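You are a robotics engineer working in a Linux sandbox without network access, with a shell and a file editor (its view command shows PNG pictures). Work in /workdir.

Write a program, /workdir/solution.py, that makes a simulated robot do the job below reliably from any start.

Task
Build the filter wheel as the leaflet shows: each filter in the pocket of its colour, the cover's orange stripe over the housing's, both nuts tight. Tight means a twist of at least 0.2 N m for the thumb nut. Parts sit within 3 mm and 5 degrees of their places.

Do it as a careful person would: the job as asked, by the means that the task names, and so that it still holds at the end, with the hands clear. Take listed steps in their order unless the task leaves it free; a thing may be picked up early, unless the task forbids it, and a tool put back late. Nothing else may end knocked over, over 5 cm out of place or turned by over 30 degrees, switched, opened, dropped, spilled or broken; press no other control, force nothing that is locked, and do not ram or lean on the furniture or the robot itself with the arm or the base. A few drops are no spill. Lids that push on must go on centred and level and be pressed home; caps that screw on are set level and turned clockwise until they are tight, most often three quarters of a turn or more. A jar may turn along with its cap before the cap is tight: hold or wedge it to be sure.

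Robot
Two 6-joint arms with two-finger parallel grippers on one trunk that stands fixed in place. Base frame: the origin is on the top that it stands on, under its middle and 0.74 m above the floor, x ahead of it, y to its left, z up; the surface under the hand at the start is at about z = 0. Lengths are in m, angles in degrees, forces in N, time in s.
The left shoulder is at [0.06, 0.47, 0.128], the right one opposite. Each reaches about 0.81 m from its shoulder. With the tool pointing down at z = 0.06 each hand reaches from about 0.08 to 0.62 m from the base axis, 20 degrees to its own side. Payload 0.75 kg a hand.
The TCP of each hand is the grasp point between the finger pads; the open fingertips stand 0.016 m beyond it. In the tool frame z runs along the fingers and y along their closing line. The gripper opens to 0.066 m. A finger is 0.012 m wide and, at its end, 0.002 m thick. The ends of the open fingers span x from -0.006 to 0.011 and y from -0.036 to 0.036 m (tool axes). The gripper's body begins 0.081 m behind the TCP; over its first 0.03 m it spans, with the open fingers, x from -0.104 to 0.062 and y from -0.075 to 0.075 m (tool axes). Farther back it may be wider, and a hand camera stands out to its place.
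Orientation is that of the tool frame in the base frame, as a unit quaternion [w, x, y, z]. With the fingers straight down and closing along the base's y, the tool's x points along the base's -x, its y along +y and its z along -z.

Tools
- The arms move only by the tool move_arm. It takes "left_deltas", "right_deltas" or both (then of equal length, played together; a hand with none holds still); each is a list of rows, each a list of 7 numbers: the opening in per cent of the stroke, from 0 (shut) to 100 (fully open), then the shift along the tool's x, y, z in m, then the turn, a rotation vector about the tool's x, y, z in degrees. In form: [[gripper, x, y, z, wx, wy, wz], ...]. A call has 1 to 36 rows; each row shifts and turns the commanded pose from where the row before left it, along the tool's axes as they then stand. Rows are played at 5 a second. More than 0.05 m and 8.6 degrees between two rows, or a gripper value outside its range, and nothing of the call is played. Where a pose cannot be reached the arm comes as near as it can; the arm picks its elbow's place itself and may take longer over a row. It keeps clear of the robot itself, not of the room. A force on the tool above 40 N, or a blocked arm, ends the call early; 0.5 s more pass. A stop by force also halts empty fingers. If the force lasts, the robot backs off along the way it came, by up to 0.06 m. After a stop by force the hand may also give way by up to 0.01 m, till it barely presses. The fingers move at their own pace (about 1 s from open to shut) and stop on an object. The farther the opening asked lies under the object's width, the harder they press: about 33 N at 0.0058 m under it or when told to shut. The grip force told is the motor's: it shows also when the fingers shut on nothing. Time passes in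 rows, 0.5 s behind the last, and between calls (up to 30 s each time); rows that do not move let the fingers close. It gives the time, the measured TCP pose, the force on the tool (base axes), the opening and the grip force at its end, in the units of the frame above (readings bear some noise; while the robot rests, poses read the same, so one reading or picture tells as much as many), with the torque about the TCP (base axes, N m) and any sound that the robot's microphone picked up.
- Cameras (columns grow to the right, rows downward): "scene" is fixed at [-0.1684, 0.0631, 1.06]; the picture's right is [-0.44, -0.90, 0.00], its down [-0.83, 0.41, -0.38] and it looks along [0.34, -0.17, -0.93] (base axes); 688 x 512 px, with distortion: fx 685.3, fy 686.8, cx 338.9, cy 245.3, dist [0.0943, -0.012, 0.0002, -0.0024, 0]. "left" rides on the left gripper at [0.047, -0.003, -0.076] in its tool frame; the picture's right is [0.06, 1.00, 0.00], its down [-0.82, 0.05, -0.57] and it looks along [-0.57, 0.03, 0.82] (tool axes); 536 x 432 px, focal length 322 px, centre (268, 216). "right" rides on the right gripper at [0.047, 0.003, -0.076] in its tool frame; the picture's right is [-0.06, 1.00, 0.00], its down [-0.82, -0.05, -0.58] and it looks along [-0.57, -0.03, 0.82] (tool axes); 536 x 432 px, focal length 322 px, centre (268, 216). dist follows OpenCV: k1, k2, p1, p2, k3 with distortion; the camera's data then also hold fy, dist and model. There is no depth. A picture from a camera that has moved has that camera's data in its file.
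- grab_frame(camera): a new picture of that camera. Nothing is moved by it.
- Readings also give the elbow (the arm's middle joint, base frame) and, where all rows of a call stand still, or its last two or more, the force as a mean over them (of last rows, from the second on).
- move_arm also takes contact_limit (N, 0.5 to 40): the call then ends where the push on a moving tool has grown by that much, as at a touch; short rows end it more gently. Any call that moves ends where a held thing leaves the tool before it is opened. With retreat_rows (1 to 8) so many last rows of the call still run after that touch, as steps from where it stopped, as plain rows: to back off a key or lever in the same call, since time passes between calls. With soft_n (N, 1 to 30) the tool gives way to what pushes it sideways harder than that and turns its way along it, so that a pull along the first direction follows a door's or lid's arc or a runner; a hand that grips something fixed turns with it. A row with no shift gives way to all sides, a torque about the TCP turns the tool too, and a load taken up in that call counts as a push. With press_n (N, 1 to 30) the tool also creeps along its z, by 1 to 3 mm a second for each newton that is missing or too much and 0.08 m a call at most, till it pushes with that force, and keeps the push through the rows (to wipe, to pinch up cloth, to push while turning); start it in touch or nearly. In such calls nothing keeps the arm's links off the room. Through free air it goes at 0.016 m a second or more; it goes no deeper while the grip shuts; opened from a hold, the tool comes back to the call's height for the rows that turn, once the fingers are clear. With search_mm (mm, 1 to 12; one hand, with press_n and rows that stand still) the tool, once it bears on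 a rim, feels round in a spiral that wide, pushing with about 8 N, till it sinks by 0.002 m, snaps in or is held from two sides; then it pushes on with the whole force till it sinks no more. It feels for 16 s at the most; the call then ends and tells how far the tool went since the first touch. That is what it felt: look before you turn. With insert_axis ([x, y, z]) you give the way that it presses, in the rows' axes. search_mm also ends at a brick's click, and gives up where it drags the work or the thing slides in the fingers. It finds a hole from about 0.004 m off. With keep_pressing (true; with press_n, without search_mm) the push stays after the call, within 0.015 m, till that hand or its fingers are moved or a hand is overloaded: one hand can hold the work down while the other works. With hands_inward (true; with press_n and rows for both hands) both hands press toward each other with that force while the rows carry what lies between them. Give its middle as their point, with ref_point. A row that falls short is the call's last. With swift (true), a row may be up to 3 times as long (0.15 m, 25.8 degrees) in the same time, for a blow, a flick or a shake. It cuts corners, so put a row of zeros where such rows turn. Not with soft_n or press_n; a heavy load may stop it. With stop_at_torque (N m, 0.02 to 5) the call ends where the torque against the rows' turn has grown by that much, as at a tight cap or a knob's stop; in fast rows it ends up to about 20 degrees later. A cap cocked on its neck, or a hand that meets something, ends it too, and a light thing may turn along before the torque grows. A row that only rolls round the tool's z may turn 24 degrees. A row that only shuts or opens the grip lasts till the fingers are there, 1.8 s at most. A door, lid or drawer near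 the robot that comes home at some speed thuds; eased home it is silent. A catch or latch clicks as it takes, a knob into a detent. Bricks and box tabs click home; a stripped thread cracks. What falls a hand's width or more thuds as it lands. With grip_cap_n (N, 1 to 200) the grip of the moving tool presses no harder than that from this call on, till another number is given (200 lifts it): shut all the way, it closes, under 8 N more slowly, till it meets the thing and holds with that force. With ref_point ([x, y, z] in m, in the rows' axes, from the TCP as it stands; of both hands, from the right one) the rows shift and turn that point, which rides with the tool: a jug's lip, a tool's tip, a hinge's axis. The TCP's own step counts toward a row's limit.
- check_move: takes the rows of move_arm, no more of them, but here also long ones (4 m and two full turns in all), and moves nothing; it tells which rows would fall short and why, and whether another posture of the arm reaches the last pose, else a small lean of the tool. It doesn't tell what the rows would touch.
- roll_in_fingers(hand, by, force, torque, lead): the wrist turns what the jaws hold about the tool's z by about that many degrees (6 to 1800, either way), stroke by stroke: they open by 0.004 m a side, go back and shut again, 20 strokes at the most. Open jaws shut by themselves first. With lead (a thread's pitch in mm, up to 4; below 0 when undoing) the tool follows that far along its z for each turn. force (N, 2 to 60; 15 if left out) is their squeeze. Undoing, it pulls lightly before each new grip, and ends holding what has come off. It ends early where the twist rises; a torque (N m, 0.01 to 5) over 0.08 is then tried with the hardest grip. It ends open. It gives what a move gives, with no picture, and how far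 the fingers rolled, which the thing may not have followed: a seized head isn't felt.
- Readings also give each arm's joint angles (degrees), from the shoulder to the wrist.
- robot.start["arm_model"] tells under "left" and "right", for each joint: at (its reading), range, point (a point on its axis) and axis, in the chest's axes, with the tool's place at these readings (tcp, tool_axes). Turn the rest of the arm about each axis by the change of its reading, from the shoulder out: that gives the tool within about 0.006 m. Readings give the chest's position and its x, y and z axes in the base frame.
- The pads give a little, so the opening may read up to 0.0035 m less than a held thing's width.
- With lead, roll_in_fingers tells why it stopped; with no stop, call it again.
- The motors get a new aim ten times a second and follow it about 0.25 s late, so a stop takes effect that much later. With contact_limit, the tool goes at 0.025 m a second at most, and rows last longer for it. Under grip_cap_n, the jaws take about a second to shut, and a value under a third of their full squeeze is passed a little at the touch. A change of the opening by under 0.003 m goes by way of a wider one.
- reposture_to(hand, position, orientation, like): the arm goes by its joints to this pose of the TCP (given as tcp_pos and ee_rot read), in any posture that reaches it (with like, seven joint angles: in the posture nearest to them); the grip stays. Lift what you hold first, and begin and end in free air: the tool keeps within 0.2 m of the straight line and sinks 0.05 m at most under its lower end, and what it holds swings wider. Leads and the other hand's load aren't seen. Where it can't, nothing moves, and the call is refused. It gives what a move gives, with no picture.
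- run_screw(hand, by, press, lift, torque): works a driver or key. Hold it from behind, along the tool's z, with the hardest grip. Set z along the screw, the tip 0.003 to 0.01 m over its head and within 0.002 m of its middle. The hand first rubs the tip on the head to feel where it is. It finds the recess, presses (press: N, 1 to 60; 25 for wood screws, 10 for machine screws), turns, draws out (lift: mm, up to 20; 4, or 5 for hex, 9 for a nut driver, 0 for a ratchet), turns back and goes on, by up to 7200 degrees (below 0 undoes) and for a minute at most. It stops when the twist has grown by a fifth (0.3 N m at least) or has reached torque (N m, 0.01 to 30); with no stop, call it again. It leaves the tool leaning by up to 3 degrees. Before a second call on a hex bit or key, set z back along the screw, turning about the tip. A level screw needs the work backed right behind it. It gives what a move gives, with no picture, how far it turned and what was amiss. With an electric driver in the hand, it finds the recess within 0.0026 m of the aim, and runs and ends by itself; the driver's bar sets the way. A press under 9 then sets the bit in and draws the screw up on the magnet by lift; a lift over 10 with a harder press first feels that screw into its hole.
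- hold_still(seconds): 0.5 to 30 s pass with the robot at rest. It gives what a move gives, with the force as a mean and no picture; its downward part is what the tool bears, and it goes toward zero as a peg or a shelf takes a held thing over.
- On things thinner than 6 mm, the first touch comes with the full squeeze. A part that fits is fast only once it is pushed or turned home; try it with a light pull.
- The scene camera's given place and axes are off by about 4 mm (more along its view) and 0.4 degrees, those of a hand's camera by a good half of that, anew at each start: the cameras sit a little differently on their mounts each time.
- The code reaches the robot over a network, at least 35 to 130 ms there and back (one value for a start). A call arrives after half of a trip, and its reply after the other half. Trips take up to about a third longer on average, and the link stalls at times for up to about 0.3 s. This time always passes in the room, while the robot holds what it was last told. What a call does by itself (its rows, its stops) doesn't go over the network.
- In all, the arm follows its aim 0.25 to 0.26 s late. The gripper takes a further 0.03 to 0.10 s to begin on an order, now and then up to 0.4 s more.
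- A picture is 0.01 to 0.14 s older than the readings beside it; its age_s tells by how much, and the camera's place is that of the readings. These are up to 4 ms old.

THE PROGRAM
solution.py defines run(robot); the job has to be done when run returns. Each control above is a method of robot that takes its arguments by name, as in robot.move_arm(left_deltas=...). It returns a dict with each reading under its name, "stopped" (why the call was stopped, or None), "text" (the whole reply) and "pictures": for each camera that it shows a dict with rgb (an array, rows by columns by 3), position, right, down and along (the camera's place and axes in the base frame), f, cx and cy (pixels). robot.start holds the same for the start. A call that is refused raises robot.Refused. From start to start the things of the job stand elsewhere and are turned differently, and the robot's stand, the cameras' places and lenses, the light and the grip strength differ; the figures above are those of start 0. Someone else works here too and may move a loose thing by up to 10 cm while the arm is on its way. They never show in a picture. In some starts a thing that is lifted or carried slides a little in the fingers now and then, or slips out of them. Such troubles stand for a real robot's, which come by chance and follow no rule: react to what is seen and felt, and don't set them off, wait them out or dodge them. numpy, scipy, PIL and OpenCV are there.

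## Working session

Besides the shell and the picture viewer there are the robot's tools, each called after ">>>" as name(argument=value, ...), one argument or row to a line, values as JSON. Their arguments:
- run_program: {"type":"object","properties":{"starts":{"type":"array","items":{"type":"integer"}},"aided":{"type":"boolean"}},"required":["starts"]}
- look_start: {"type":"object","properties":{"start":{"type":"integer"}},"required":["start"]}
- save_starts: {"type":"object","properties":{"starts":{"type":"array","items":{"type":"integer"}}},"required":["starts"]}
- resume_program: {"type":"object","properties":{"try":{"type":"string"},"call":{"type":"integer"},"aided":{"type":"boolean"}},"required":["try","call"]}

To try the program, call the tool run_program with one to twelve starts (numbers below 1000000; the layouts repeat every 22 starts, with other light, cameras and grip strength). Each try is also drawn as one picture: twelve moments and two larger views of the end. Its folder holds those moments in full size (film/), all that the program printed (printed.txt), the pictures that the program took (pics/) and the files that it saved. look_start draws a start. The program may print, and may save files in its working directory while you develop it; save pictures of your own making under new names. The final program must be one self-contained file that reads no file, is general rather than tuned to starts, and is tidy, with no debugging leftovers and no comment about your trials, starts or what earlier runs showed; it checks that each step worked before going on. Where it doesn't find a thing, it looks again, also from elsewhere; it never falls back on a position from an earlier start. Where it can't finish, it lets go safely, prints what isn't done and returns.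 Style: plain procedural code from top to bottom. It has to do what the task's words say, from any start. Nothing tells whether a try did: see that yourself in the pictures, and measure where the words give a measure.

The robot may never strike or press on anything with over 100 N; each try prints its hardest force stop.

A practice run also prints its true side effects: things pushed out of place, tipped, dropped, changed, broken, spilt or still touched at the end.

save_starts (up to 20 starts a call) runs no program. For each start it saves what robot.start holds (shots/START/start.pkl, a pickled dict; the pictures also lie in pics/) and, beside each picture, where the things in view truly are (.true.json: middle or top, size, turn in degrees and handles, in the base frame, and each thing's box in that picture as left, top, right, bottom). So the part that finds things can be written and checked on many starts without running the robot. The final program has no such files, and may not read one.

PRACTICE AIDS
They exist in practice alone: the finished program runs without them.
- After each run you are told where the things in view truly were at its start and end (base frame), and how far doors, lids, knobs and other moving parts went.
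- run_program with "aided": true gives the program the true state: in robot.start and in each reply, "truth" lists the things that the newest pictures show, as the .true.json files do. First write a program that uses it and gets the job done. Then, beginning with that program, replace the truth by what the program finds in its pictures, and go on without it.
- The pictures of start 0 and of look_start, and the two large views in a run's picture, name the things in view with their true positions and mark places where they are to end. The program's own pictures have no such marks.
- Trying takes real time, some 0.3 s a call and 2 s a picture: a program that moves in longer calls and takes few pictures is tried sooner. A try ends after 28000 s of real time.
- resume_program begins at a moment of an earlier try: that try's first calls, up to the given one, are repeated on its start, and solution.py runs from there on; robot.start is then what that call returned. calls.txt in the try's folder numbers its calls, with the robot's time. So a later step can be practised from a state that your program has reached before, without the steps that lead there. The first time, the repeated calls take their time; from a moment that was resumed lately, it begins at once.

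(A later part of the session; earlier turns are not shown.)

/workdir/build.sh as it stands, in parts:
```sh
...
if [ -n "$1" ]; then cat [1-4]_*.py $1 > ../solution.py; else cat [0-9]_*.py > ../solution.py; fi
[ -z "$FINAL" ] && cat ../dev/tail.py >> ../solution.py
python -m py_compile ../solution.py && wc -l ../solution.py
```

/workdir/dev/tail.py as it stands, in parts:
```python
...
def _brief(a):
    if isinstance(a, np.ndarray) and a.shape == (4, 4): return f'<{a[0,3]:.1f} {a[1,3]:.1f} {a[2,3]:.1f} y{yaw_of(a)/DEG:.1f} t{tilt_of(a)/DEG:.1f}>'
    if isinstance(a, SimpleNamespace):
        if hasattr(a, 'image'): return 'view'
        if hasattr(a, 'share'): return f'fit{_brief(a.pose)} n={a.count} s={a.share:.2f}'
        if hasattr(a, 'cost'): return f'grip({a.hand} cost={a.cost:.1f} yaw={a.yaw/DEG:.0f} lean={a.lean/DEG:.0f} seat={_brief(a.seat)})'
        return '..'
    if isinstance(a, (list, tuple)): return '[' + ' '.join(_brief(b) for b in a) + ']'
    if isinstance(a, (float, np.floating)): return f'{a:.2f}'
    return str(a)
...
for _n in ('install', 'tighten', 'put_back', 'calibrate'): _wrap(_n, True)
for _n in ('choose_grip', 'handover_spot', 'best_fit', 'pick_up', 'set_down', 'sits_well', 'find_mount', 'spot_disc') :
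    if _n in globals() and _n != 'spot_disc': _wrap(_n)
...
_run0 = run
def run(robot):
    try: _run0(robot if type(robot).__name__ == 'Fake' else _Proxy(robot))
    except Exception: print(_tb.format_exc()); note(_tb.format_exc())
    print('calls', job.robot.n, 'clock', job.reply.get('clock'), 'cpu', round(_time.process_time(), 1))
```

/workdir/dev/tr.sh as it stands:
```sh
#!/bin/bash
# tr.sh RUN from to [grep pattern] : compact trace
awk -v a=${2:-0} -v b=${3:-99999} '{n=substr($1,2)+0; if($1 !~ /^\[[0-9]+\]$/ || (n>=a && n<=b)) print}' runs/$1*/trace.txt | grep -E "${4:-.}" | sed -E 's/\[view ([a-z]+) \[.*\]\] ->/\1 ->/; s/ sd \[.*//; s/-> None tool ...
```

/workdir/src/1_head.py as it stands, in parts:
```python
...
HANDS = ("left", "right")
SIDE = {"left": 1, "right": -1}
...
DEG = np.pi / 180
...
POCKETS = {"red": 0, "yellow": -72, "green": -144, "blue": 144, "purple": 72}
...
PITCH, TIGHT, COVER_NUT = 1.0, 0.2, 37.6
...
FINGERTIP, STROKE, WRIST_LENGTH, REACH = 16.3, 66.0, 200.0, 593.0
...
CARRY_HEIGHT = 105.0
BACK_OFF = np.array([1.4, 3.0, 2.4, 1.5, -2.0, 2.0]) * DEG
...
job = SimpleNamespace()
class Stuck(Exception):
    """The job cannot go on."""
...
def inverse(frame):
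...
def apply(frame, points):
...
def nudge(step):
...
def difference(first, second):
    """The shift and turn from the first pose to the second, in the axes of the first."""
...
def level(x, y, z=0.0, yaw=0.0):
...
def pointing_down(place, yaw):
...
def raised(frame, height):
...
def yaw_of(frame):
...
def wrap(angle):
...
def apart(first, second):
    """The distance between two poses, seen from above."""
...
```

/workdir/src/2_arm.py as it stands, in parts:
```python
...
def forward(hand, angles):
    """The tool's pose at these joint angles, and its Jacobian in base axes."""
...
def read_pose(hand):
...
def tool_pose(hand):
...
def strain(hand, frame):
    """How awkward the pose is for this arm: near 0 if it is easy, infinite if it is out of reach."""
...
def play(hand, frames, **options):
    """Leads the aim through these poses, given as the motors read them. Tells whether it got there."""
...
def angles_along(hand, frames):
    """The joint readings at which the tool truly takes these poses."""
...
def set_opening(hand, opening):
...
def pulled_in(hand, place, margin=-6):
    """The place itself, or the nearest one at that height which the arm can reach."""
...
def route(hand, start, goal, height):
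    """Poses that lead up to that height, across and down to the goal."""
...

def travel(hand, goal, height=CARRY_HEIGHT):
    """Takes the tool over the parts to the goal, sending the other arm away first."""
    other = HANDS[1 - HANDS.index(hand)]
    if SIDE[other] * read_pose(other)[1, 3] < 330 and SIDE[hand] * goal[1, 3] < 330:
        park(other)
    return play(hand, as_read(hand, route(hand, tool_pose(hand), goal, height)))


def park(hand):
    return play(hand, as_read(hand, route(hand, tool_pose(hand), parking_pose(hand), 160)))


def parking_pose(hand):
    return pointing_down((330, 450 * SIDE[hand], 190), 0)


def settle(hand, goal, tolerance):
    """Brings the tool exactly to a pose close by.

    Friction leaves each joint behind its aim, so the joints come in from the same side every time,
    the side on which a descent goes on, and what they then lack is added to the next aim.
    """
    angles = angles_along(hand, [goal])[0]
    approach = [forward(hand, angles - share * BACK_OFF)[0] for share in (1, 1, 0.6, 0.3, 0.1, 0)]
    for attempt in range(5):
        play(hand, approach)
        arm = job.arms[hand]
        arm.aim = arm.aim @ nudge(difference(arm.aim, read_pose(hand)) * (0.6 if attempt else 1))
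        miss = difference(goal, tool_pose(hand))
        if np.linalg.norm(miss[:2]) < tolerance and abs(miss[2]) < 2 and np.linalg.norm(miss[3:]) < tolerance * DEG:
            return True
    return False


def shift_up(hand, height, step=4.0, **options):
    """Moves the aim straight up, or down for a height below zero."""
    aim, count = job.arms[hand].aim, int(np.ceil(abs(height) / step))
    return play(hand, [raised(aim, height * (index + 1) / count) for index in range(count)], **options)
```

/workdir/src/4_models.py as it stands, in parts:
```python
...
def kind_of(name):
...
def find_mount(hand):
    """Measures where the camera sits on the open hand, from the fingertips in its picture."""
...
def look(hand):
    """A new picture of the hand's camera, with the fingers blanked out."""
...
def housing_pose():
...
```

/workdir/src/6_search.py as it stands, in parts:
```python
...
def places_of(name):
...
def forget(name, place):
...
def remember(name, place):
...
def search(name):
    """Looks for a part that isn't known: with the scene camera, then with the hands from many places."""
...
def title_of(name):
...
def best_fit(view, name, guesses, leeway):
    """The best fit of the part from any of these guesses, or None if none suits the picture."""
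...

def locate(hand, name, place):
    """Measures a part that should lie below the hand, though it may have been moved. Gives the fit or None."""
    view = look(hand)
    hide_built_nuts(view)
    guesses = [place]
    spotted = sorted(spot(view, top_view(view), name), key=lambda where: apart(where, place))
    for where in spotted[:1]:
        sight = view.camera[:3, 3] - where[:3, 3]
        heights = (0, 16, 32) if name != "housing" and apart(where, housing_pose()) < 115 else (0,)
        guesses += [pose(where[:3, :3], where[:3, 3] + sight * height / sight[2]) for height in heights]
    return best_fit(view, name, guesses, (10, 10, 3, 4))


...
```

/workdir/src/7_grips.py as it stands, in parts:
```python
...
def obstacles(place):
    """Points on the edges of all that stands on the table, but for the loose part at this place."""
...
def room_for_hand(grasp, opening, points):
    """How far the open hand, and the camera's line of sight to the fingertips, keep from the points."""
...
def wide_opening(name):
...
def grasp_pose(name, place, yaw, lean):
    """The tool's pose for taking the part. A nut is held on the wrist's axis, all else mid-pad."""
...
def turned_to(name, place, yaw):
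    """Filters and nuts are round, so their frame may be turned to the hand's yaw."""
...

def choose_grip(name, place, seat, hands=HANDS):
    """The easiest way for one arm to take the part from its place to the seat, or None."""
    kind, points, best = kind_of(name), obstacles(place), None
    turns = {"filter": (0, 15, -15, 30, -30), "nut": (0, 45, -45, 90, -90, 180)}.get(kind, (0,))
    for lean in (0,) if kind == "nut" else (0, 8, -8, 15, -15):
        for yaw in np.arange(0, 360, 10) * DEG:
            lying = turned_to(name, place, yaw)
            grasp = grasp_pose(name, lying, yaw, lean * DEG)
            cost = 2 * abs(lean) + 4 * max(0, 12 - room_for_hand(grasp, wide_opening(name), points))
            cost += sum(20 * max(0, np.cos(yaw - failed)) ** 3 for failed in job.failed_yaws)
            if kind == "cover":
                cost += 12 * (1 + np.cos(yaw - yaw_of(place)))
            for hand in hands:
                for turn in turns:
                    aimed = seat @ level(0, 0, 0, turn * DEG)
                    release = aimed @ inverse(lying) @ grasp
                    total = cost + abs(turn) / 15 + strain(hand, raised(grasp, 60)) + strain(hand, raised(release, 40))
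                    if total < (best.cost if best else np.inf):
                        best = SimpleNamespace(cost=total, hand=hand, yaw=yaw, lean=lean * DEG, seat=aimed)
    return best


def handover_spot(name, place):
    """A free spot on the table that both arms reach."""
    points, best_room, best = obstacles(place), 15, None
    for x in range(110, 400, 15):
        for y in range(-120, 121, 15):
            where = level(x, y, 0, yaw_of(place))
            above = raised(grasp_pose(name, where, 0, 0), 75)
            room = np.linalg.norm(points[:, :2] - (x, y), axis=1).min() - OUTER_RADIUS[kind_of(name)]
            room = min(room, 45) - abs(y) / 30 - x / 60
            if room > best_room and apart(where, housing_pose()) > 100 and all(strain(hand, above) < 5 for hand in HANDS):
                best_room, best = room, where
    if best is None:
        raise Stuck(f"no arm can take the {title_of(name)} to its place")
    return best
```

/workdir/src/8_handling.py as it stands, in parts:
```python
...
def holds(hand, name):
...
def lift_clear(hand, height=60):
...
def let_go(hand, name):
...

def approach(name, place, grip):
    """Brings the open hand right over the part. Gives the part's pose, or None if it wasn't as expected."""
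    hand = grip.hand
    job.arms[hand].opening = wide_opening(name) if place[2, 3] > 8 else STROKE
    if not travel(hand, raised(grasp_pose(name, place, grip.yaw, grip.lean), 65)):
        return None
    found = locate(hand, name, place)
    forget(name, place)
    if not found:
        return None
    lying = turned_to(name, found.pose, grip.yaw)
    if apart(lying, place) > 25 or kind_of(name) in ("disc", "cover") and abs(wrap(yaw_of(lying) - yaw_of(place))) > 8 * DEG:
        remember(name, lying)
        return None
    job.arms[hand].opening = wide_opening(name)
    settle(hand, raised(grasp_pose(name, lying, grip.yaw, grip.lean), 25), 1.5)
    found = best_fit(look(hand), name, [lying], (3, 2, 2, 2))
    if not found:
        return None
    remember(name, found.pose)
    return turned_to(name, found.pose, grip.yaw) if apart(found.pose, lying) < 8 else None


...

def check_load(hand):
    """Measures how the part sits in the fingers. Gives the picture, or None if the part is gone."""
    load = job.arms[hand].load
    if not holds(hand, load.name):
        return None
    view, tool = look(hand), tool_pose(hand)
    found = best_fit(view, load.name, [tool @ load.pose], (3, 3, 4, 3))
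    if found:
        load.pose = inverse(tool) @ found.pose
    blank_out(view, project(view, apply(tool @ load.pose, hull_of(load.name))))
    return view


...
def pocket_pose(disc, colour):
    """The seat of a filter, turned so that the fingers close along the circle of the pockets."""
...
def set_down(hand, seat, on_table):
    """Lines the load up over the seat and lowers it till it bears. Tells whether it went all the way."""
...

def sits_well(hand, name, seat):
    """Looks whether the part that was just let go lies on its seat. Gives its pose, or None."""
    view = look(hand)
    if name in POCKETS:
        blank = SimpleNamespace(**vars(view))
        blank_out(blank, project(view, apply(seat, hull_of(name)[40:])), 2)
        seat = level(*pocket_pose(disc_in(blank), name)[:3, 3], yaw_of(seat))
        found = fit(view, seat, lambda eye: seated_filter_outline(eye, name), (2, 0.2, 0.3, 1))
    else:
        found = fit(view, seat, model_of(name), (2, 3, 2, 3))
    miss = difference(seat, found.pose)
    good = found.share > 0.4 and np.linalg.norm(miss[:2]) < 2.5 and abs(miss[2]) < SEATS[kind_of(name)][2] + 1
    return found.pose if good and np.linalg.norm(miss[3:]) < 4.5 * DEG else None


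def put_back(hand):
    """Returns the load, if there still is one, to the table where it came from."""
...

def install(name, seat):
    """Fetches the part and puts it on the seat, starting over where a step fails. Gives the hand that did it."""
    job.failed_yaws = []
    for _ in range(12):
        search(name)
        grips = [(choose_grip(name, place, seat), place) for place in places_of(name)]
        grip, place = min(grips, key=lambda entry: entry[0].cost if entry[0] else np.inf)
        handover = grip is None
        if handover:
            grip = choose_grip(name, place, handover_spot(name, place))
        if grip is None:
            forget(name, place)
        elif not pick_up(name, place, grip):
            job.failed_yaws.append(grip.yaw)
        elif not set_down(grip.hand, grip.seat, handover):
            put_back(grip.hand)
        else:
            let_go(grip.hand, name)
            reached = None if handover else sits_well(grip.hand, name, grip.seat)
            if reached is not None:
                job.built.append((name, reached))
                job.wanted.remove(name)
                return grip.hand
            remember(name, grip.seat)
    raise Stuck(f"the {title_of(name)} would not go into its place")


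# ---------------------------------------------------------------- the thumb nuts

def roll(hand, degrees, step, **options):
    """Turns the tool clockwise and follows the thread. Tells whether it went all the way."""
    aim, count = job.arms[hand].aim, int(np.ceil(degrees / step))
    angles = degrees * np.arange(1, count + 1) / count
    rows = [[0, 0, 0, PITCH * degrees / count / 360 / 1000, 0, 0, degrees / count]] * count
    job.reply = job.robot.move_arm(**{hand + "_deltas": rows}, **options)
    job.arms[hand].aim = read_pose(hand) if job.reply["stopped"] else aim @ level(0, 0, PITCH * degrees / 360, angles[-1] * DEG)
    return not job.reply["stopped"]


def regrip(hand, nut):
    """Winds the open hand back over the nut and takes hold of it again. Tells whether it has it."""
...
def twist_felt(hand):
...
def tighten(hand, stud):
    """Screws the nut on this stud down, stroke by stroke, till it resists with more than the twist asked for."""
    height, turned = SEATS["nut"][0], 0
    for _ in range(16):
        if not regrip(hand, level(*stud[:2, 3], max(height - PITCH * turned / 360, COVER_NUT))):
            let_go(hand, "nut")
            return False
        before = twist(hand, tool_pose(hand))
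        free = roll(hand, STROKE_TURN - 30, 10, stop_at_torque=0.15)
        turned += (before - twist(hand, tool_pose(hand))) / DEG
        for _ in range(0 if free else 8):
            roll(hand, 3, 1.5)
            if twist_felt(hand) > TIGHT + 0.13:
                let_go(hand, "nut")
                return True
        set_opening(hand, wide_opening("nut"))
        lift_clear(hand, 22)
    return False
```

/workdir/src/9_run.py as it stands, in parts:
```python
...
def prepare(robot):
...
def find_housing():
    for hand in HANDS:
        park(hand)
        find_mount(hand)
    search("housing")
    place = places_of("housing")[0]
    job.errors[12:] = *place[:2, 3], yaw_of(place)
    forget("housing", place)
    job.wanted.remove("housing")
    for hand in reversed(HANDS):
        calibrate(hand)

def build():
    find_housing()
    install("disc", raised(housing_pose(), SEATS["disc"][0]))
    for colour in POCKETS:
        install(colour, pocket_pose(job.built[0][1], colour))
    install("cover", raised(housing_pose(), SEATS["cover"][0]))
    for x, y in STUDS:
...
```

```bash
cd /workdir && python - <<'E'
import re
def sub(path, old, new):
    s=open(path).read(); assert s.count(old)==1,(path,old,s.count(old)); open(path,'w').write(s.replace(old,new))

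# arms
sub('src/2_arm.py','''def travel(hand, goal, height=CARRY_HEIGHT):
    """Takes the tool over the parts to the goal, sending the other arm away first."""
    other = HANDS[1 - HANDS.index(hand)]
    if SIDE[other] * read_pose(other)[1, 3] < 330 and SIDE[hand] * goal[1, 3] < 330:
        park(other)
    return play(''','''def make_way(hand, goal):
    """Sends the other arm away if it might be in this one's way."""
    other = HANDS[1 - HANDS.index(hand)]
    if SIDE[other] * read_pose(other)[1, 3] < 330 and SIDE[hand] * goal[1, 3] < 330:
        park(other)


def travel(hand, goal, height=CARRY_HEIGHT):
    """Takes the tool over the parts to the goal."""
    make_way(hand, goal)
    return play(''')
s=open('src/2_arm.py').read()
a=s.index('def settle('); b=s.index('def shift_up(')
s=s[:a]+'''def settle(hand, goal, tolerance):
    """Brings the tool exactly to a pose close by. Tells whether it is there or nearly so.

    Friction leaves each joint behind its aim, so the joints come in from the same side every time,
    the side on which a descent goes on, and what they then lack is added to the next aim.
    """
    arm, angles = job.arms[hand], angles_along(hand, [goal])[0]
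    approach = [forward(hand, angles - share * BACK_OFF)[0] for share in (1, 1, 0.6, 0.3, 0.1, 0)]
    for attempt in range(9):
        if not play(hand, approach):
            return False
        arm.aim = arm.aim @ nudge(difference(arm.aim, read_pose(hand)) * (0.6 if attempt else 1))
        miss, allowed = difference(goal, tool_pose(hand)), tolerance + max(attempt - 2, 0) / 8
        if np.linalg.norm(miss[:2]) < allowed and abs(miss[2]) < 2.5 and np.linalg.norm(miss[3:]) < allowed * DEG:
            break
    return np.linalg.norm(miss[:3]) < 4


def within_reach(hand, goal):
    """Asks the robot whether the arm can come down to this pose, with some room to spare all round."""
    make_way(hand, goal)
    frames = route(hand, tool_pose(hand), raised(goal, 40), CARRY_HEIGHT)
    frames = frames[:-2:3] + frames[-2:] + [level(x, y, -3) @ goal for x, y in ((3, 3), (3, -3), (-3, -3), (-3, 3))]
    angles = angles_along(hand, frames + [raised(goal, 25)])
    aims = [job.arms[hand].aim] + [forward(hand, each)[0] for each in angles + [angles[-1] - BACK_OFF]]
    steps = [difference(*pair) for pair in zip(aims, aims[1:])]
    rows = [[70, *(step[:3] / 1000).tolist(), *(step[3:] / DEG).tolist()] for step in steps]
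    return "fall short" not in job.robot.check_move(**{hand + "_deltas": rows})["text"]


'''+s[b:]
open('src/2_arm.py','w').write(s)

# search
sub('src/6_search.py','''def locate(hand, name, place):''','''def fit_lying(view, name, guesses, across):
    """Fits a part that lies still: flat, unless a tilt suits the picture clearly better."""
    flat = best_fit(view, name, [level(*guess[:3, 3], yaw_of(guess)) for guess in guesses], (across, 3, 0.4, 4))
    if flat and flat.share > 0.75:
        return flat
    tilted = best_fit(view, name, guesses, (across, 10, 4, 4))
    return tilted if tilted and (not flat or tilted.share > flat.share + 0.2) else flat


def locate(hand, name, place):''')
sub('src/6_search.py','''    return best_fit(view, name, guesses, (10, 10, 3, 4))
''','''    return best_fit(view, name, guesses, (10, 10, 3, 4)) if name == "housing" else fit_lying(view, name, guesses, 10)
''')

# grips
s=open('src/7_grips.py').read()
a=s.index('def choose_grip('); b=s.index('def handover_spot(')
s=s[:a]+'''def possible_grips(name, place, seat):
    """The ways for one arm to take the part from its place to the seat, each with its cost."""
    kind, points, grips = kind_of(name), obstacles(place), []
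    turns = {"filter": (0, 15, -15, 30, -30), "nut": (0, 45, -45, 90, -90, 180)}.get(kind, (0,))
    for lean in (0, 8, -8, 15, -15, 21):
        for yaw in np.arange(0, 360, 10) * DEG:
            lying = turned_to(name, place, yaw)
            grasp = grasp_pose(name, lying, yaw, lean * DEG)
            cost = 2 * abs(lean) + 4 * max(0, 12 - room_for_hand(grasp, wide_opening(name), points))
            cost += sum(20 * max(0, np.cos(yaw - failed)) ** 3 for failed in job.failed_yaws)
            if kind == "cover":
                cost += 12 * (1 + np.cos(yaw - yaw_of(place)))
            for hand in HANDS:
                ways = []
                for turn in turns:
                    aimed = seat @ level(0, 0, 0, turn * DEG)
                    release = aimed @ inverse(lying) @ grasp
                    total = cost + abs(turn) / 15 + strain(hand, raised(grasp, 60)) + strain(hand, raised(release, 40))
                    ways.append(SimpleNamespace(cost=total, hand=hand, yaw=yaw, lean=lean * DEG, place=place,
                                                seat=aimed, grasp=grasp, release=release))
                grips.append(min(ways, key=lambda way: way.cost))
    return [grip for grip in grips if grip.cost < np.inf]


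def choose_grip(grips):
    """The cheapest of these grips that the arm can reach, or None. One that it can't counts against its like."""
    for _ in range(min(len(grips), 60)):
        grip = min(grips, key=lambda each: each.cost)
        if within_reach(grip.hand, grip.grasp) and within_reach(grip.hand, grip.release):
            return grip
        grips = [each for each in grips if each is not grip]
        for each in grips:
            if each.hand == grip.hand and each.place is grip.place and each.lean == grip.lean:
                each.cost += 15 * max(0, np.cos(each.yaw - grip.yaw)) ** 8
    return None


'''+s[b:]
open('src/7_grips.py','w').write(s)

# handling
s=open('src/8_handling.py').read()
a=s.index('def approach('); b=s.index('def check_load(')
s=s[:a]+'''def approach(name, grip):
    """Brings the open hand right over the part. Gives the part's pose, or None if it wasn't as expected."""
    hand, place = grip.hand, grip.place
    job.arms[hand].opening = wide_opening(name) if place[2, 3] > 8 else STROKE
    if not travel(hand, raised(grip.grasp, 65)):
        return None
    found = locate(hand, name, place)
    forget(name, place)
    if not found:
        return None
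    remember(name, found.pose)
    lying = turned_to(name, found.pose, grip.yaw)
    turned = abs(wrap(yaw_of(lying) - yaw_of(turned_to(name, place, grip.yaw))))
    job.arms[hand].opening = wide_opening(name)
    if apart(lying, place) > 15 or turned > 8 * DEG:
        return None
    if not settle(hand, raised(grasp_pose(name, lying, grip.yaw, grip.lean), 25), 1.5):
        return None
    found = fit_lying(look(hand), name, [lying], 3)
    if not found:
        return None
    remember(name, found.pose)
    return turned_to(name, found.pose, grip.yaw) if apart(found.pose, lying) < 8 else None


def pick_up(name, grip):
    """Takes the part off the table. Tells whether the hand now holds it."""
    hand, lying = grip.hand, approach(name, grip)
    if lying is None:
        return False
    grasp = grasp_pose(name, lying, grip.yaw, grip.lean)
    if settle(hand, raised(grasp, 25), 0.9):
        shift_up(hand, grasp[2, 3] - tool_pose(hand)[2, 3], contact_limit=15)
    if tool_pose(hand)[2, 3] > grasp[2, 3] + 4:
        lift_clear(hand)
        return False
    set_opening(hand, 0)
    forget(name, lying)
    job.arms[hand].load = SimpleNamespace(name=name, pose=inverse(tool_pose(hand)) @ lying, origin=lying)
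    if holds(hand, name):
        lift_clear(hand, 50)
    if not holds(hand, name):
        let_go(hand, name)
        remember(name, lying)
    return job.arms[hand].load is not None


'''+s[b:]
a=s.index('def install('); b=s.index('# ---------------------------------------------------------------- the thumb nuts')
s=s[:a]+'''def install(name, seat):
    """Fetches the part and puts it on the seat, starting over where a step fails. Gives the hand that did it."""
    job.failed_yaws = []
    for _ in range(14):
        search(name)
        places = places_of(name)
        grip = choose_grip([grip for place in places for grip in possible_grips(name, place, seat)])
        handover = grip is None
        if handover:
            grip = choose_grip(possible_grips(name, places[0], handover_spot(name, places[0])))
        if grip is None:
            forget(name, places[0])
        elif not pick_up(name, grip):
            job.failed_yaws.append(grip.yaw)
        elif not set_down(grip.hand, grip.seat, handover):
            put_back(grip.hand)
        else:
            let_go(grip.hand, name)
            reached = None if handover else sits_well(look(grip.hand), name, grip.seat)
            if reached is not None:
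                job.built.append((name, reached))
                job.wanted.remove(name)
                return grip.hand
            remember(name, grip.seat)
    raise Stuck(f"the {title_of(name)} would not go into its place")


def strays():
    """Looks over the disc from several sides. Gives the colours of the filters that aren't in their pockets."""
    colours, hand = list(POCKETS), "left" if housing_pose()[1, 3] > 0 else "right"
    job.arms[hand].opening = STROKE
    for yaw in (-90, -30, -150, 30):
        turn = yaw * SIDE[hand] * DEG
        travel(hand, pointing_down(pulled_in(hand, apply(housing_pose() @ level(0, 0, 0, turn), (-30, 0, 100)), 12), turn))
        view = look(hand)
        colours = [colour for colour in colours if sits_well(view, colour, pocket_pose(job.built[0][1], colour)) is None]
        if not colours:
            break
    return colours


'''+s[b:]
s=s.replace('''def sits_well(hand, name, seat):
    """Looks whether the part that was just let go lies on its seat. Gives its pose, or None."""
    view = look(hand)
''','''def sits_well(view, name, seat):
    """Looks whether the part lies on its seat. Gives its pose, or None."""
''')
s=s.replace('''    good = found.share > 0.4 and np.linalg''','''    good = found.share > 0.4 and found.count > 30 and np.linalg''')
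s=s.replace('''    angles = degrees * np.arange(1, count + 1) / count
''','').replace('angles[-1] * DEG)','degrees * DEG)')
s=s.replace('''        for _ in range(0 if free else 8):
            roll(hand, 3, 1.5)
            if twist_felt(hand) > TIGHT + 0.13:
                let_go(hand, "nut")
                return True
        set_opening(hand, wide_opening("nut"))
        lift_clear(hand, 22)''','''        for nudges in range(0 if free else 9):
            roll(hand, 3, 1.5)
            if twist_felt(hand) > TIGHT + (0.13 if nudges < 7 else 0.07):
                let_go(hand, "nut")
                return True
        set_opening(hand, wide_opening("nut"))
        lift_clear(hand, 32)''')
open('src/8_handling.py','w').write(s)

s=open('src/9_run.py').read()
s=s.replace('''        park(hand)
        find_mount(hand)
''','''        park(hand)
        for x, y in ((280, 330), (220, 300), (380, 380)):
            if find_mount(hand):
                break
            travel(hand, pointing_down((x, y * SIDE[hand], 150), 0))
''')
s=s.replace('''    for colour in POCKETS:
        install(colour, pocket_pose(job.built[0][1], colour))
''','''    fill_pockets()
''')
s=s.replace('''def build():''','''def fill_pockets():
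    colours = list(POCKETS)
    for _ in range(3):
        for colour in colours:
            install(colour, pocket_pose(job.built[0][1], colour))
        colours = strays()
        if not colours:
            return
        job.wanted = colours + job.wanted
        job.loose += [(name, place) for name, place in job.built if name in colours]
        job.built = [(name, place) for name, place in job.built if name not in colours]
    raise Stuck("the filters don't stay in their pockets")


def build():''')
s=s.replace('''    for hand in HANDS:
        park(hand)

''','''    for hand in HANDS:
        park(hand)

''')
a=s.index('def run(')
s=s[:a]+'''def withdraw():
    """Puts down whatever is still held and takes both hands away."""
    for hand in HANDS:
        if job.arms[hand].load:
            put_back(hand)
        if job.arms[hand].opening == 0:
            let_go(hand, "nut")
        park(hand)


def run(robot):
    prepare(robot)
    try:
        build()
        print("The filter wheel is built.")
    except (Stuck, robot.Refused) as trouble:
        print(f"Not finished: {trouble}. Not yet in place: {', '.join(job.wanted) or 'nothing'}.")
    withdraw()
'''
open('src/9_run.py','w').write(s)

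s=open('dev/tail.py').read()
s=s.replace("""for _n in ('choose_grip', 'handover_spot', 'best_fit', 'pick_up', 'set_down', 'sits_well', 'find_mount', 'spot_disc') :""","""for _n in ('choose_grip', 'handover_spot', 'best_fit', 'pick_up', 'set_down', 'sits_well', 'find_mount', 'strays', 'within_reach') :""")
s=s.replace("""    if isinstance(a, (list, tuple)): return""","""    if isinstance(a, list) and len(a) > 20: return f'[{len(a)} items]'
    if isinstance(a, (list, tuple)): return""")
s=s.replace("""lean={a.lean/DEG:.0f} seat""","""lean={a.lean/DEG:.0f} from={_brief(a.place)} seat""")
open('dev/tail.py','w').write(s)
E
./build.sh
```

```text
1406 ../solution.py
```

>>> run_program(
  starts=[1100,1101,1103,1104,1105,1106,1107,1108],
  aided=true,
)

```text
start 1100: the program ran to its end; ended at 1738 s after 1023 calls; force stops 3, the hardest at 48 N; side effects: none; picture: runs/020_start1100/film.png
truly, at the start (base frame, m): filter disc middle [0.29, 0.213, 0.012], turned -83.0 degrees; red filter middle [0.338, -0.103, 0.009], turned 142.0 degrees; yellow filter middle [0.156, -0.155, 0.009], turned 135.0 degrees; green filter middle [0.092, 0.298, 0.009], turned -122.0 degrees; purple filter middle [0.087, 0.173, 0.009], turned 139.0 degrees; clear cover middle [0.263, -0.341, 0.011], turned 157.0 degrees; thumb nut middle [0.015, 0.09, 0.008], turned -22.0 degrees; thumb nut middle [0.144, 0.183, 0.008], turned -180.0 degrees; leaflet middle [0.523, -0.057, 0.133], turned -85.0 degrees
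truly, at the end (base frame, m): filter disc middle [0.225, 0.02, 0.023], turned -90.0 degrees; red filter middle [0.267, 0.02, 0.023], turned 91.0 degrees; yellow filter middle [0.237, -0.02, 0.023], turned -8.0 degrees; green filter middle [0.191, -0.004, 0.023], turned 173.0 degrees; blue filter middle [0.191, 0.045, 0.023], turned 51.0 degrees; purple filter middle [0.238, 0.059, 0.023], turned -70.0 degrees; clear cover middle [0.224, 0.02, 0.043], turned -90.0 degrees; thumb nut middle [0.101, -0.09, 0.008], turned 113.0 degrees; thumb nut middle [0.285, -0.04, 0.051], turned 34.0 degrees; leaflet middle [0.523, -0.057, 0.133], turned -85.0 degrees
Not finished: the nut would not go into its place. Not yet in place: nut, nut.
calls 1023 clock 1738.4 cpu 86.3

start 1101: the program ran to its end; ended at 779 s after 376 calls; force stops 0; side effects: none; picture: runs/020_start1101/film.png
truly, at the start (base frame, m): filter disc middle [0.32, 0.191, 0.012], turned -100.0 degrees; red filter middle [0.127, -0.357, 0.009], turned -92.0 degrees; yellow filter middle [0.32, -0.442, 0.009], turned -1.0 degrees; green filter middle [0.246, 0.323, 0.009], turned -158.0 degrees; blue filter middle [0.162, -0.207, 0.009], turned -87.0 degrees; purple filter middle [0.036, 0.191, 0.009], turned 64.0 degrees; clear cover middle [0.326, -0.265, 0.011], turned 6.0 degrees; thumb nut middle [0.168, 0.005, 0.008], turned 16.0 degrees; thumb nut middle [0.186, 0.053, 0.008], turned -4.0 degrees; leaflet middle [0.607, -0.013, 0.133], turned -78.0 degrees
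truly, at the end (base frame, m): filter disc middle [0.275, -0.03, 0.023], turned -89.0 degrees; red filter middle [0.317, -0.029, 0.023], turned -155.0 degrees; yellow filter middle [0.289, -0.07, 0.023], turned -81.0 degrees; green filter middle [0.242, -0.056, 0.023], turned 100.0 degrees; blue filter middle [0.24, -0.006, 0.023], turned -11.0 degrees; purple filter middle [0.287, 0.01, 0.023], turned -123.0 degrees; clear cover middle [0.274, -0.029, 0.043], turned -90.0 degrees; thumb nut middle [0.335, -0.09, 0.045], turned 142.0 degrees; thumb nut middle [0.215, 0.03, 0.045], turned -7.0 degrees
The filter wheel is built.
calls 376 clock 779.3 cpu 32.3

start 1103: the program ran to its end; ended at 931 s after 451 calls; force stops 0; side effects: none; picture: runs/020_start1103/film.png
truly, at the start (base frame, m): filter disc middle [0.287, 0.159, 0.012], turned 73.0 degrees; red filter middle [0.089, -0.326, 0.009], turned 20.0 degrees; yellow filter middle [0.306, -0.196, 0.009], turned -100.0 degrees; green filter middle [0.199, 0.356, 0.009], turned -124.0 degrees; blue filter middle [0.12, -0.109, 0.009], turned 159.0 degrees; purple filter middle [0.065, 0.141, 0.009], turned -178.0 degrees; clear cover middle [0.342, -0.356, 0.011], turned -92.0 degrees; thumb nut middle [0.085, 0.047, 0.008], turned -108.0 degrees; thumb nut middle [0.224, 0.286, 0.008], turned 111.0 degrees; leaflet middle [0.571, -0.048, 0.133], turned -92.0 degrees
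truly, at the end (base frame, m): filter disc middle [0.275, -0.03, 0.023], turned -89.0 degrees; red filter middle [0.317, -0.029, 0.023], turned -59.0 degrees; yellow filter middle [0.289, -0.069, 0.023], turned 140.0 degrees; green filter middle [0.242, -0.055, 0.023], turned -79.0 degrees; blue filter middle [0.241, -0.006, 0.023], turned -136.0 degrees; purple filter middle [0.288, 0.01, 0.023], turned -34.0 degrees; clear cover middle [0.274, -0.031, 0.043], turned -90.0 degrees; thumb nut middle [0.335, -0.09, 0.045], turned -34.0 degrees; thumb nut middle [0.215, 0.03, 0.045], turned 7.0 degrees
The filter wheel is built.
calls 451 clock 930.7 cpu 35.7

start 1104: the program ran to its end; ended at 857 s after 431 calls; force stops 0; side effects: none; picture: runs/020_start1104/film.png
truly, at the start (base frame, m): filter disc middle [0.215, 0.21, 0.012], turned -46.0 degrees; red filter middle [0.336, 0.243, 0.009], turned -86.0 degrees; yellow filter middle [0.104, 0.037, 0.009], turned 18.0 degrees; green filter middle [0.205, 0.417, 0.009], turned -114.0 degrees; blue filter middle [0.182, -0.16, 0.009], turned 119.0 degrees; purple filter middle [0.247, 0.355, 0.009], turned 43.0 degrees; clear cover middle [0.37, -0.203, 0.011], turned -91.0 degrees; thumb nut middle [0.379, 0.36, 0.008], turned 115.0 degrees; thumb nut middle [0.421, 0.29, 0.008], turned 138.0 degrees; leaflet middle [0.621, 0.154, 0.133], turned -105.0 degrees
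truly, at the end (base frame, m): filter disc middle [0.275, 0.07, 0.023], turned -90.0 degrees; red filter middle [0.317, 0.07, 0.023], turned -47.0 degrees; yellow filter middle [0.288, 0.031, 0.023], turned 26.0 degrees; green filter middle [0.241, 0.046, 0.023], turned 120.0 degrees; blue filter middle [0.241, 0.095, 0.023], turned 162.0 degrees; purple filter middle [0.288, 0.11, 0.023], turned 146.0 degrees; clear cover middle [0.275, 0.07, 0.043], turned -90.0 degrees; thumb nut middle [0.335, 0.01, 0.045], turned -68.0 degrees; thumb nut middle [0.215, 0.13, 0.045], turned 108.0 degrees; leaflet middle [0.621, 0.154, 0.133], turned -105.0 degrees
The filter wheel is built.
calls 431 clock 856.9 cpu 30.6

start 1105: the program ran to its end; ended at 786 s after 396 calls; force stops 0; side effects: none; picture: runs/020_start1105/film.png
truly, at the start (base frame, m): filter disc middle [0.379, 0.121, 0.012], turned 93.0 degrees; red filter middle [0.114, -0.155, 0.009], turned 72.0 degrees; yellow filter middle [0.111, -0.272, 0.009], turned 40.0 degrees; green filter middle [0.164, 0.207, 0.009], turned -53.0 degrees; blue filter middle [0.105, -0.353, 0.009], turned -117.0 degrees; purple filter middle [0.268, 0.243, 0.009], turned 36.0 degrees; clear cover middle [0.364, -0.356, 0.011], turned 95.0 degrees; thumb nut middle [0.166, 0.083, 0.008], turned 56.0 degrees; thumb nut middle [0.237, 0.18, 0.008], turned 87.0 degrees
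truly, at the end (base frame, m): filter disc middle [0.275, -0.03, 0.023], turned -93.0 degrees; red filter middle [0.317, -0.032, 0.023], turned -12.0 degrees; yellow filter middle [0.286, -0.07, 0.023], turned -117.0 degrees; green filter middle [0.24, -0.053, 0.023], turned -130.0 degrees; blue filter middle [0.242, -0.004, 0.023], turned -47.0 degrees; purple filter middle [0.29, 0.009, 0.023], turned 155.0 degrees; clear cover middle [0.274, -0.03, 0.043], turned -90.0 degrees; thumb nut middle [0.335, -0.09, 0.045], turned 87.0 degrees; thumb nut middle [0.215, 0.03, 0.045], turned 84.0 degrees
The filter wheel is built.
calls 396 clock 786.4 cpu 35.0

start 1106: the program ran to its end; ended at 500 s after 274 calls; force stops 0; side effects: none; picture: runs/020_start1106/film.png
truly, at the start (base frame, m): filter disc middle [0.342, 0.145, 0.012], turned 15.0 degrees; red filter middle [0.177, -0.364, 0.009], turned 162.0 degrees; yellow filter middle [0.093, -0.072, 0.009], turned -93.0 degrees; green filter middle [0.09, 0.2, 0.009], turned -19.0 degrees; blue filter middle [0.354, -0.145, 0.009], turned -93.0 degrees; purple filter middle [0.473, 0.259, 0.009], turned -63.0 degrees; clear cover middle [0.315, -0.316, 0.011], turned -163.0 degrees; thumb nut middle [0.155, 0.316, 0.008], turned -149.0 degrees; thumb nut middle [0.155, -0.066, 0.008], turned -156.0 degrees; leaflet middle [0.6, -0.069, 0.133], turned -90.0 degrees
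truly, at the end (base frame, m): filter disc middle [0.275, -0.03, 0.023], turned -89.0 degrees; red filter middle [0.316, -0.029, 0.023], turned 122.0 degrees; yellow filter middle [0.289, -0.069, 0.023], turned 115.0 degrees; green filter middle [0.242, -0.056, 0.023], turned -80.0 degrees; blue filter middle [0.24, -0.006, 0.023], turned -41.0 degrees; purple filter middle [0.287, 0.01, 0.023], turned 30.0 degrees; clear cover middle [0.275, -0.029, 0.043], turned -90.0 degrees; thumb nut middle [0.335, -0.09, 0.051], turned 33.0 degrees; thumb nut middle [0.081, -0.098, 0.008], turned -160.0 degrees
Not finished: a nut did not get tight. Not yet in place: nut.
calls 274 clock 500.0 cpu 33.7

start 1107: the program ran to its end; ended at 868 s after 431 calls; force stops 0; side effects: none; picture: runs/020_start1107/film.png
truly, at the start (base frame, m): filter disc middle [0.416, 0.085, 0.012], turned -76.0 degrees; red filter middle [0.087, -0.301, 0.009], turned 5.0 degrees; yellow filter middle [0.159, -0.167, 0.009], turned -87.0 degrees; green filter middle [0.297, 0.205, 0.009], turned -154.0 degrees; blue filter middle [0.271, -0.421, 0.009], turned 0.0 degrees; purple filter middle [0.173, 0.373, 0.009], turned -141.0 degrees; clear cover middle [0.323, -0.201, 0.011], turned -67.0 degrees; thumb nut middle [0.167, 0.031, 0.008], turned -110.0 degrees; thumb nut middle [0.387, 0.272, 0.008], turned 44.0 degrees; leaflet middle [0.625, -0.026, 0.133], turned -87.0 degrees
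truly, at the end (base frame, m): filter disc middle [0.275, -0.03, 0.023], turned -93.0 degrees; red filter middle [0.316, -0.032, 0.023], turned -78.0 degrees; yellow filter middle [0.286, -0.07, 0.023], turned 132.0 degrees; green filter middle [0.24, -0.053, 0.023], turned 109.0 degrees; blue filter middle [0.242, -0.004, 0.023], turned 132.0 degrees; purple filter middle [0.29, 0.009, 0.023], turned -31.0 degrees; clear cover middle [0.275, -0.029, 0.043], turned -90.0 degrees; thumb nut middle [0.335, -0.09, 0.045], turned 8.0 degrees; thumb nut middle [0.215, 0.03, 0.045], turned 9.0 degrees
The filter wheel is built.
calls 431 clock 868.5 cpu 35.0

start 1108: the program ran to its end; ended at 861 s after 450 calls; force stops 0; side effects: none; picture: runs/020_start1108/film.png
truly, at the start (base frame, m): filter disc middle [0.3, 0.182, 0.012], turned -122.0 degrees; red filter middle [0.236, -0.342, 0.009], turned -40.0 degrees; yellow filter middle [0.055, -0.175, 0.009], turned -117.0 degrees; green filter middle [0.02, 0.099, 0.009], turned -169.0 degrees; blue filter middle [0.277, -0.272, 0.009], turned 140.0 degrees; purple filter middle [0.416, 0.007, 0.009], turned 156.0 degrees; clear cover middle [0.401, -0.192, 0.011], turned 0.0 degrees; thumb nut middle [0.082, 0.018, 0.008], turned -149.0 degrees; thumb nut middle [0.327, 0.309, 0.008], turned -37.0 degrees; leaflet middle [0.619, 0.066, 0.133], turned -93.0 degrees
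truly, at the end (base frame, m): filter disc middle [0.275, 0.02, 0.023], turned -93.0 degrees; red filter middle [0.317, 0.017, 0.023], turned -165.0 degrees; yellow filter middle [0.285, -0.021, 0.023], turned -10.0 degrees; green filter middle [0.24, -0.003, 0.023], turned -64.0 degrees; blue filter middle [0.242, 0.046, 0.023], turned 147.0 degrees; purple filter middle [0.29, 0.059, 0.023], turned -74.0 degrees; clear cover middle [0.274, 0.021, 0.043], turned -90.0 degrees; thumb nut middle [0.082, 0.018, 0.008], turned -149.0 degrees; thumb nut middle [0.335, -0.04, 0.046], turned -98.0 degrees
Not finished: a nut did not get tight. Not yet in place: nut.
calls 450 clock 861.2 cpu 43.1
```

```bash
cd /workdir; echo 1106; W=230 dev/tr.sh 020_start1106 215 300 | tail -60
```

```text
1106
[215] best_fit cover -> fit<284.8 -29.2 61.1 y-0.2 t0.4> n=186 s=0.92 
[215] check_load [right] -> view tool<323.9 -28.8 85.2 y172.4 t1.1> op=35.3 F=[-4.2, -5.8, -1.0] Tz=0.06 held=[-38.43 5.2 24.56] part<284.8 -29.2 61.1 y-0.2 t0.4>
[217] settle right True calls 2 goal [322.86 -27.98 86.35] miss [-0.35 -0.04 -0.25] [-0.09 -0.24 -0.27]
[218] shift_up [right -33.93 3] -> True tool<323.5 -27.5 57.0 y172.6 t0.6> op=35.3 F=[3.3, 5.8, 13.2] Tz=-0.05 held=[-38.43 5.2 24.56] part<284.6 -27.9 32.7 y-0.0 t0.1>
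[219] best_fit cover -> fit<284.7 -28.0 32.4 y0.1 t0.5> n=162 s=0.80 
[219] check_load [right] -> view tool<323.5 -27.5 57.0 y172.6 t0.6> op=35.3 F=[3.3, 5.8, 13.2] Tz=-0.05 held=[-38.29 5.3 24.8 ] part<284.7 -28.0 32.4 y0.1 t0.5>
[219] set_down [right <284.0 -28.5 32.0 y0.1 t0.0> False] -> True 
[220] set_opening [right 50.60] tool<323.3 -28.3 54.0 y172.3 t0.8> op=49.8 F=[1.1, 1.8, 8.7] Tz=-0.05 held=[-38.29 5.3 24.8 ] part<284.5 -28.7 29.4 y-0.1 t0.5>
[221] shift_up [right 60 10] -> True tool<321.4 -29.4 93.8 y173.1 t2.9> op=50.0 F=[1.7, 1.7, -6.5] Tz=0.03
[222] fit sits_well n=185 share=0.80 at [284.64 -27.54 32.05] yaw=0.1 tilt=0.5 moved [0.69 0.98 0.05] [ 0.07 -0.54 -0.02]
[222] sits_well [view cover <284.0 -28.5 32.0 y0.1 t0.0>] -> <284.6 -27.5 32.1 y0.1 t0.5> 
[222] install [cover <284.0 -28.5 32.0 y0.1 t0.0>] -> right 
[222] ## install [nut <344.0 -88.4 43.4 y135.1 t0.0>] t=403.1
[223] within_reach [right <157.2 -56.7 21.8 y90.0 t0.0>] -> True 
[224] within_reach [right <344.0 -88.4 65.2 y135.1 t0.0>] -> True 
[224] choose_grip [[251 items]] -> grip(right cost=0.3 yaw=90 lean=0 from=<157.2 -56.7 0.0 y-0.0 t0.0> seat=<344.0 -88.4 43.4 y135.1 t0.0>) 
[226] best_fit nut -> fit<164.6 -65.1 -0.2 y-0.0 t0.1> n=88 s=0.79 
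[228] settle right True calls 2 goal [164.55 -65.16 46.63] miss [ 0.22 -0.39 -0.92] [-0.23 -0.32 0.33]
[229] best_fit nut -> None 
[229] best_fit nut -> None 
[229] pick_up [nut grip(right cost=0.3 yaw=90 lean=0 from=<157.2 -56.7 0.0 y-0.0 t0.0> seat=<344.0 -88.4 43.4 y135.1 t0.0>)] -> False 
[230] within_reach [right <164.5 -65.2 21.6 y-0.0 t0.0>] -> True 
[231] within_reach [right <344.0 -88.4 65.2 y135.1 t0.1>] -> True 
[231] choose_grip [[250 items]] -> grip(right cost=0.5 yaw=0 lean=0 from=<164.6 -65.1 -0.2 y-0.0 t0.1> seat=<344.0 -88.4 43.4 y135.1 t0.0>) 
[233] best_fit nut -> None 
[233] best_fit nut -> None 
[233] pick_up [nut grip(right cost=0.5 yaw=0 lean=0 from=<164.6 -65.1 -0.2 y-0.0 t0.1> seat=<344.0 -88.4 43.4 y135.1 t0.0>)] -> False 
[235] within_reach [left <156.8 319.0 20.7 y-90.0 t21.0>] -> True 
[236] within_reach [left <344.0 -82.6 64.1 y90.1 t21.0>] -> True 
[236] choose_grip [[33 items]] -> grip(left cost=47.6 yaw=270 lean=21 from=<156.8 324.8 0.0 y-0.0 t0.0> seat=<344.0 -88.4 43.4 y90.1 t0.0>) 
[238] best_fit nut -> fit<160.1 317.5 0.4 y0.0 t0.3> n=103 s=0.99 
[240] settle left True calls 2 goal [160.11 311.64 46.08] miss [-0.64 -0.33 0.71] [ 0.09 -0.02 0.04]
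[241] best_fit nut -> fit<160.3 318.0 0.5 y-87.5 t0.1> n=84 s=0.95 
[242] settle left True calls 1 goal [160.3 312.14 46.23] miss [ 0.61 -0.64 -0.33] [ 0.02 -0.05 0.08]
[243] shift_up [left -25.53] -> True tool<159.9 312.5 21.6 y-89.9 t21.2> op=39.9 F=[-0.3, -1.3, 4.5] Tz=0.11
[244] set_opening [left 0] tool<159.6 312.8 20.8 y-89.9 t21.2> op=24.4 F=[0.5, -0.3, 4.3] Tz=0.03
[245] shift_up [left 50 10] -> True tool<156.7 316.6 64.2 y-89.9 t22.2> op=24.4 F=[0.7, -0.7, -7.9] Tz=-0.07 held=[-2.48 0.78 20.75] part<157.2 322.1 44.0 y-90.0 t1.2>
[245] pick_up [nut grip(left cost=47.6 yaw=270 lean=21 from=<156.8 324.8 0.0 y-0.0 t0.0> seat=<344.0 -88.4 43.4 y90.1 t0.0>)] -> True 
[250] settle left True calls 3 goal [344.75 -83.25 80.65] miss [-0.28 0.28 0.32] [-0.07 -0. 0.02]
[251] best_fit nut -> fit<344.4 -89.0 58.0 y90.0 t1.2> n=69 s=0.93 
[251] check_load [left] -> view tool<344.5 -83.1 80.2 y90.1 t21.2> op=24.4 F=[2.0, -1.9, 3.0] Tz=-0.06 held=[-2.51 0.13 22.88] part<344.4 -89.0 58.0 y90.0 t1.2>
[253] settle left True calls 2 goal [343.89 -82.91 82.74] miss [-0.07 0.43 -0.86] [ 0.03 0.08 -0.36]
[254] shift_up [left -21.29 3] -> True tool<345.5 -81.8 70.2 y91.1 t20.7> op=24.4 F=[3.7, -3.2, 14.1] Tz=-0.01 held=[-2.51 0.13 22.88] part<345.8 -87.6 47.9 y91.0 t0.6>
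[255] best_fit nut -> fit<345.8 -88.0 45.1 y91.0 t1.2> n=76 s=0.97 
[255] check_load [left] -> view tool<345.5 -81.8 70.2 y91.1 t20.7> op=24.4 F=[3.7, -3.2, 14.1] Tz=-0.01 held=[-3.12 0.13 25.63] part<345.8 -88.0 45.1 y91.0 t1.2>
[255] set_down [left <344.0 -88.4 43.4 y90.1 t0.0> False] -> True 
[256] set_opening [left 40.20] tool<342.4 -82.2 58.6 y90.9 t19.8> op=40.3 F=[-6.0, 12.5, -0.9] Tz=0.09 held=[-3.12 0.13 25.63] part<342.4 -87.9 33.4 y90.7 t0.4>
[257] shift_up [left 60 10] -> True tool<340.1 -82.2 103.5 y90.0 t19.0> op=40.3 F=[-1.3, 4.9, -4.9] Tz=0.01
[258] fit sits_well n=97 share=1.00 at [345.37 -88.57 44.9 ] yaw=90.1 tilt=0.4 moved [-0.14 -1.33 1.5 ] [ 0.09 0.38 -0. ]
[258] sits_well [view nut <344.0 -88.4 43.4 y90.1 t0.0>] -> <345.4 -88.6 44.9 y90.1 t0.4> 
[258] install [nut <344.0 -88.4 43.4 y135.1 t0.0>] -> left 
[258] ## tighten [left <344.0 -88.4 43.4 y135.1 t0.0>] t=467.6
[268] settle left False calls 9 goal [344.04 -88.43 83.2 ] miss [-34.95 15.84 8.65] [-0.01 0.37 -0.05]
[269] shift_up [left -9.35] -> True tool<326.2 -55.0 63.7 y92.2 t0.2> op=40.3 F=[3.2, -6.0, 1.5] Tz=0.02
[270] set_opening [left 0] tool<325.1 -54.5 56.2 y92.1 t0.5> op=0.1 F=[6.8, -13.5, 1.6] Tz=-0.01
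[270] regrip [left <344.0 -88.4 43.4 y-0.0 t0.0>] -> False tool<325.1 -54.5 56.2 y92.1 t0.5> op=0.1 F=[6.8, -13.5, 1.6] Tz=-0.01
[271] set_opening [left 40.20] tool<325.4 -55.5 61.9 y92.1 t0.3> op=40.0 F=[3.7, -7.4, 1.6] Tz=-0.03
[272] > left hand out of reach, row 3 (row 3: the arm is stretched; short by 0.011 m and 0.0 degrees)
[272] shift_up [left 60 10] -> False tool<324.4 -53.6 84.0 y92.1 t0.3> op=40.0 F=[-2.9, 5.8, 0.2] Tz=0.03
[272] tighten [left <344.0 -88.4 43.4 y135.1 t0.0>] -> False 
```

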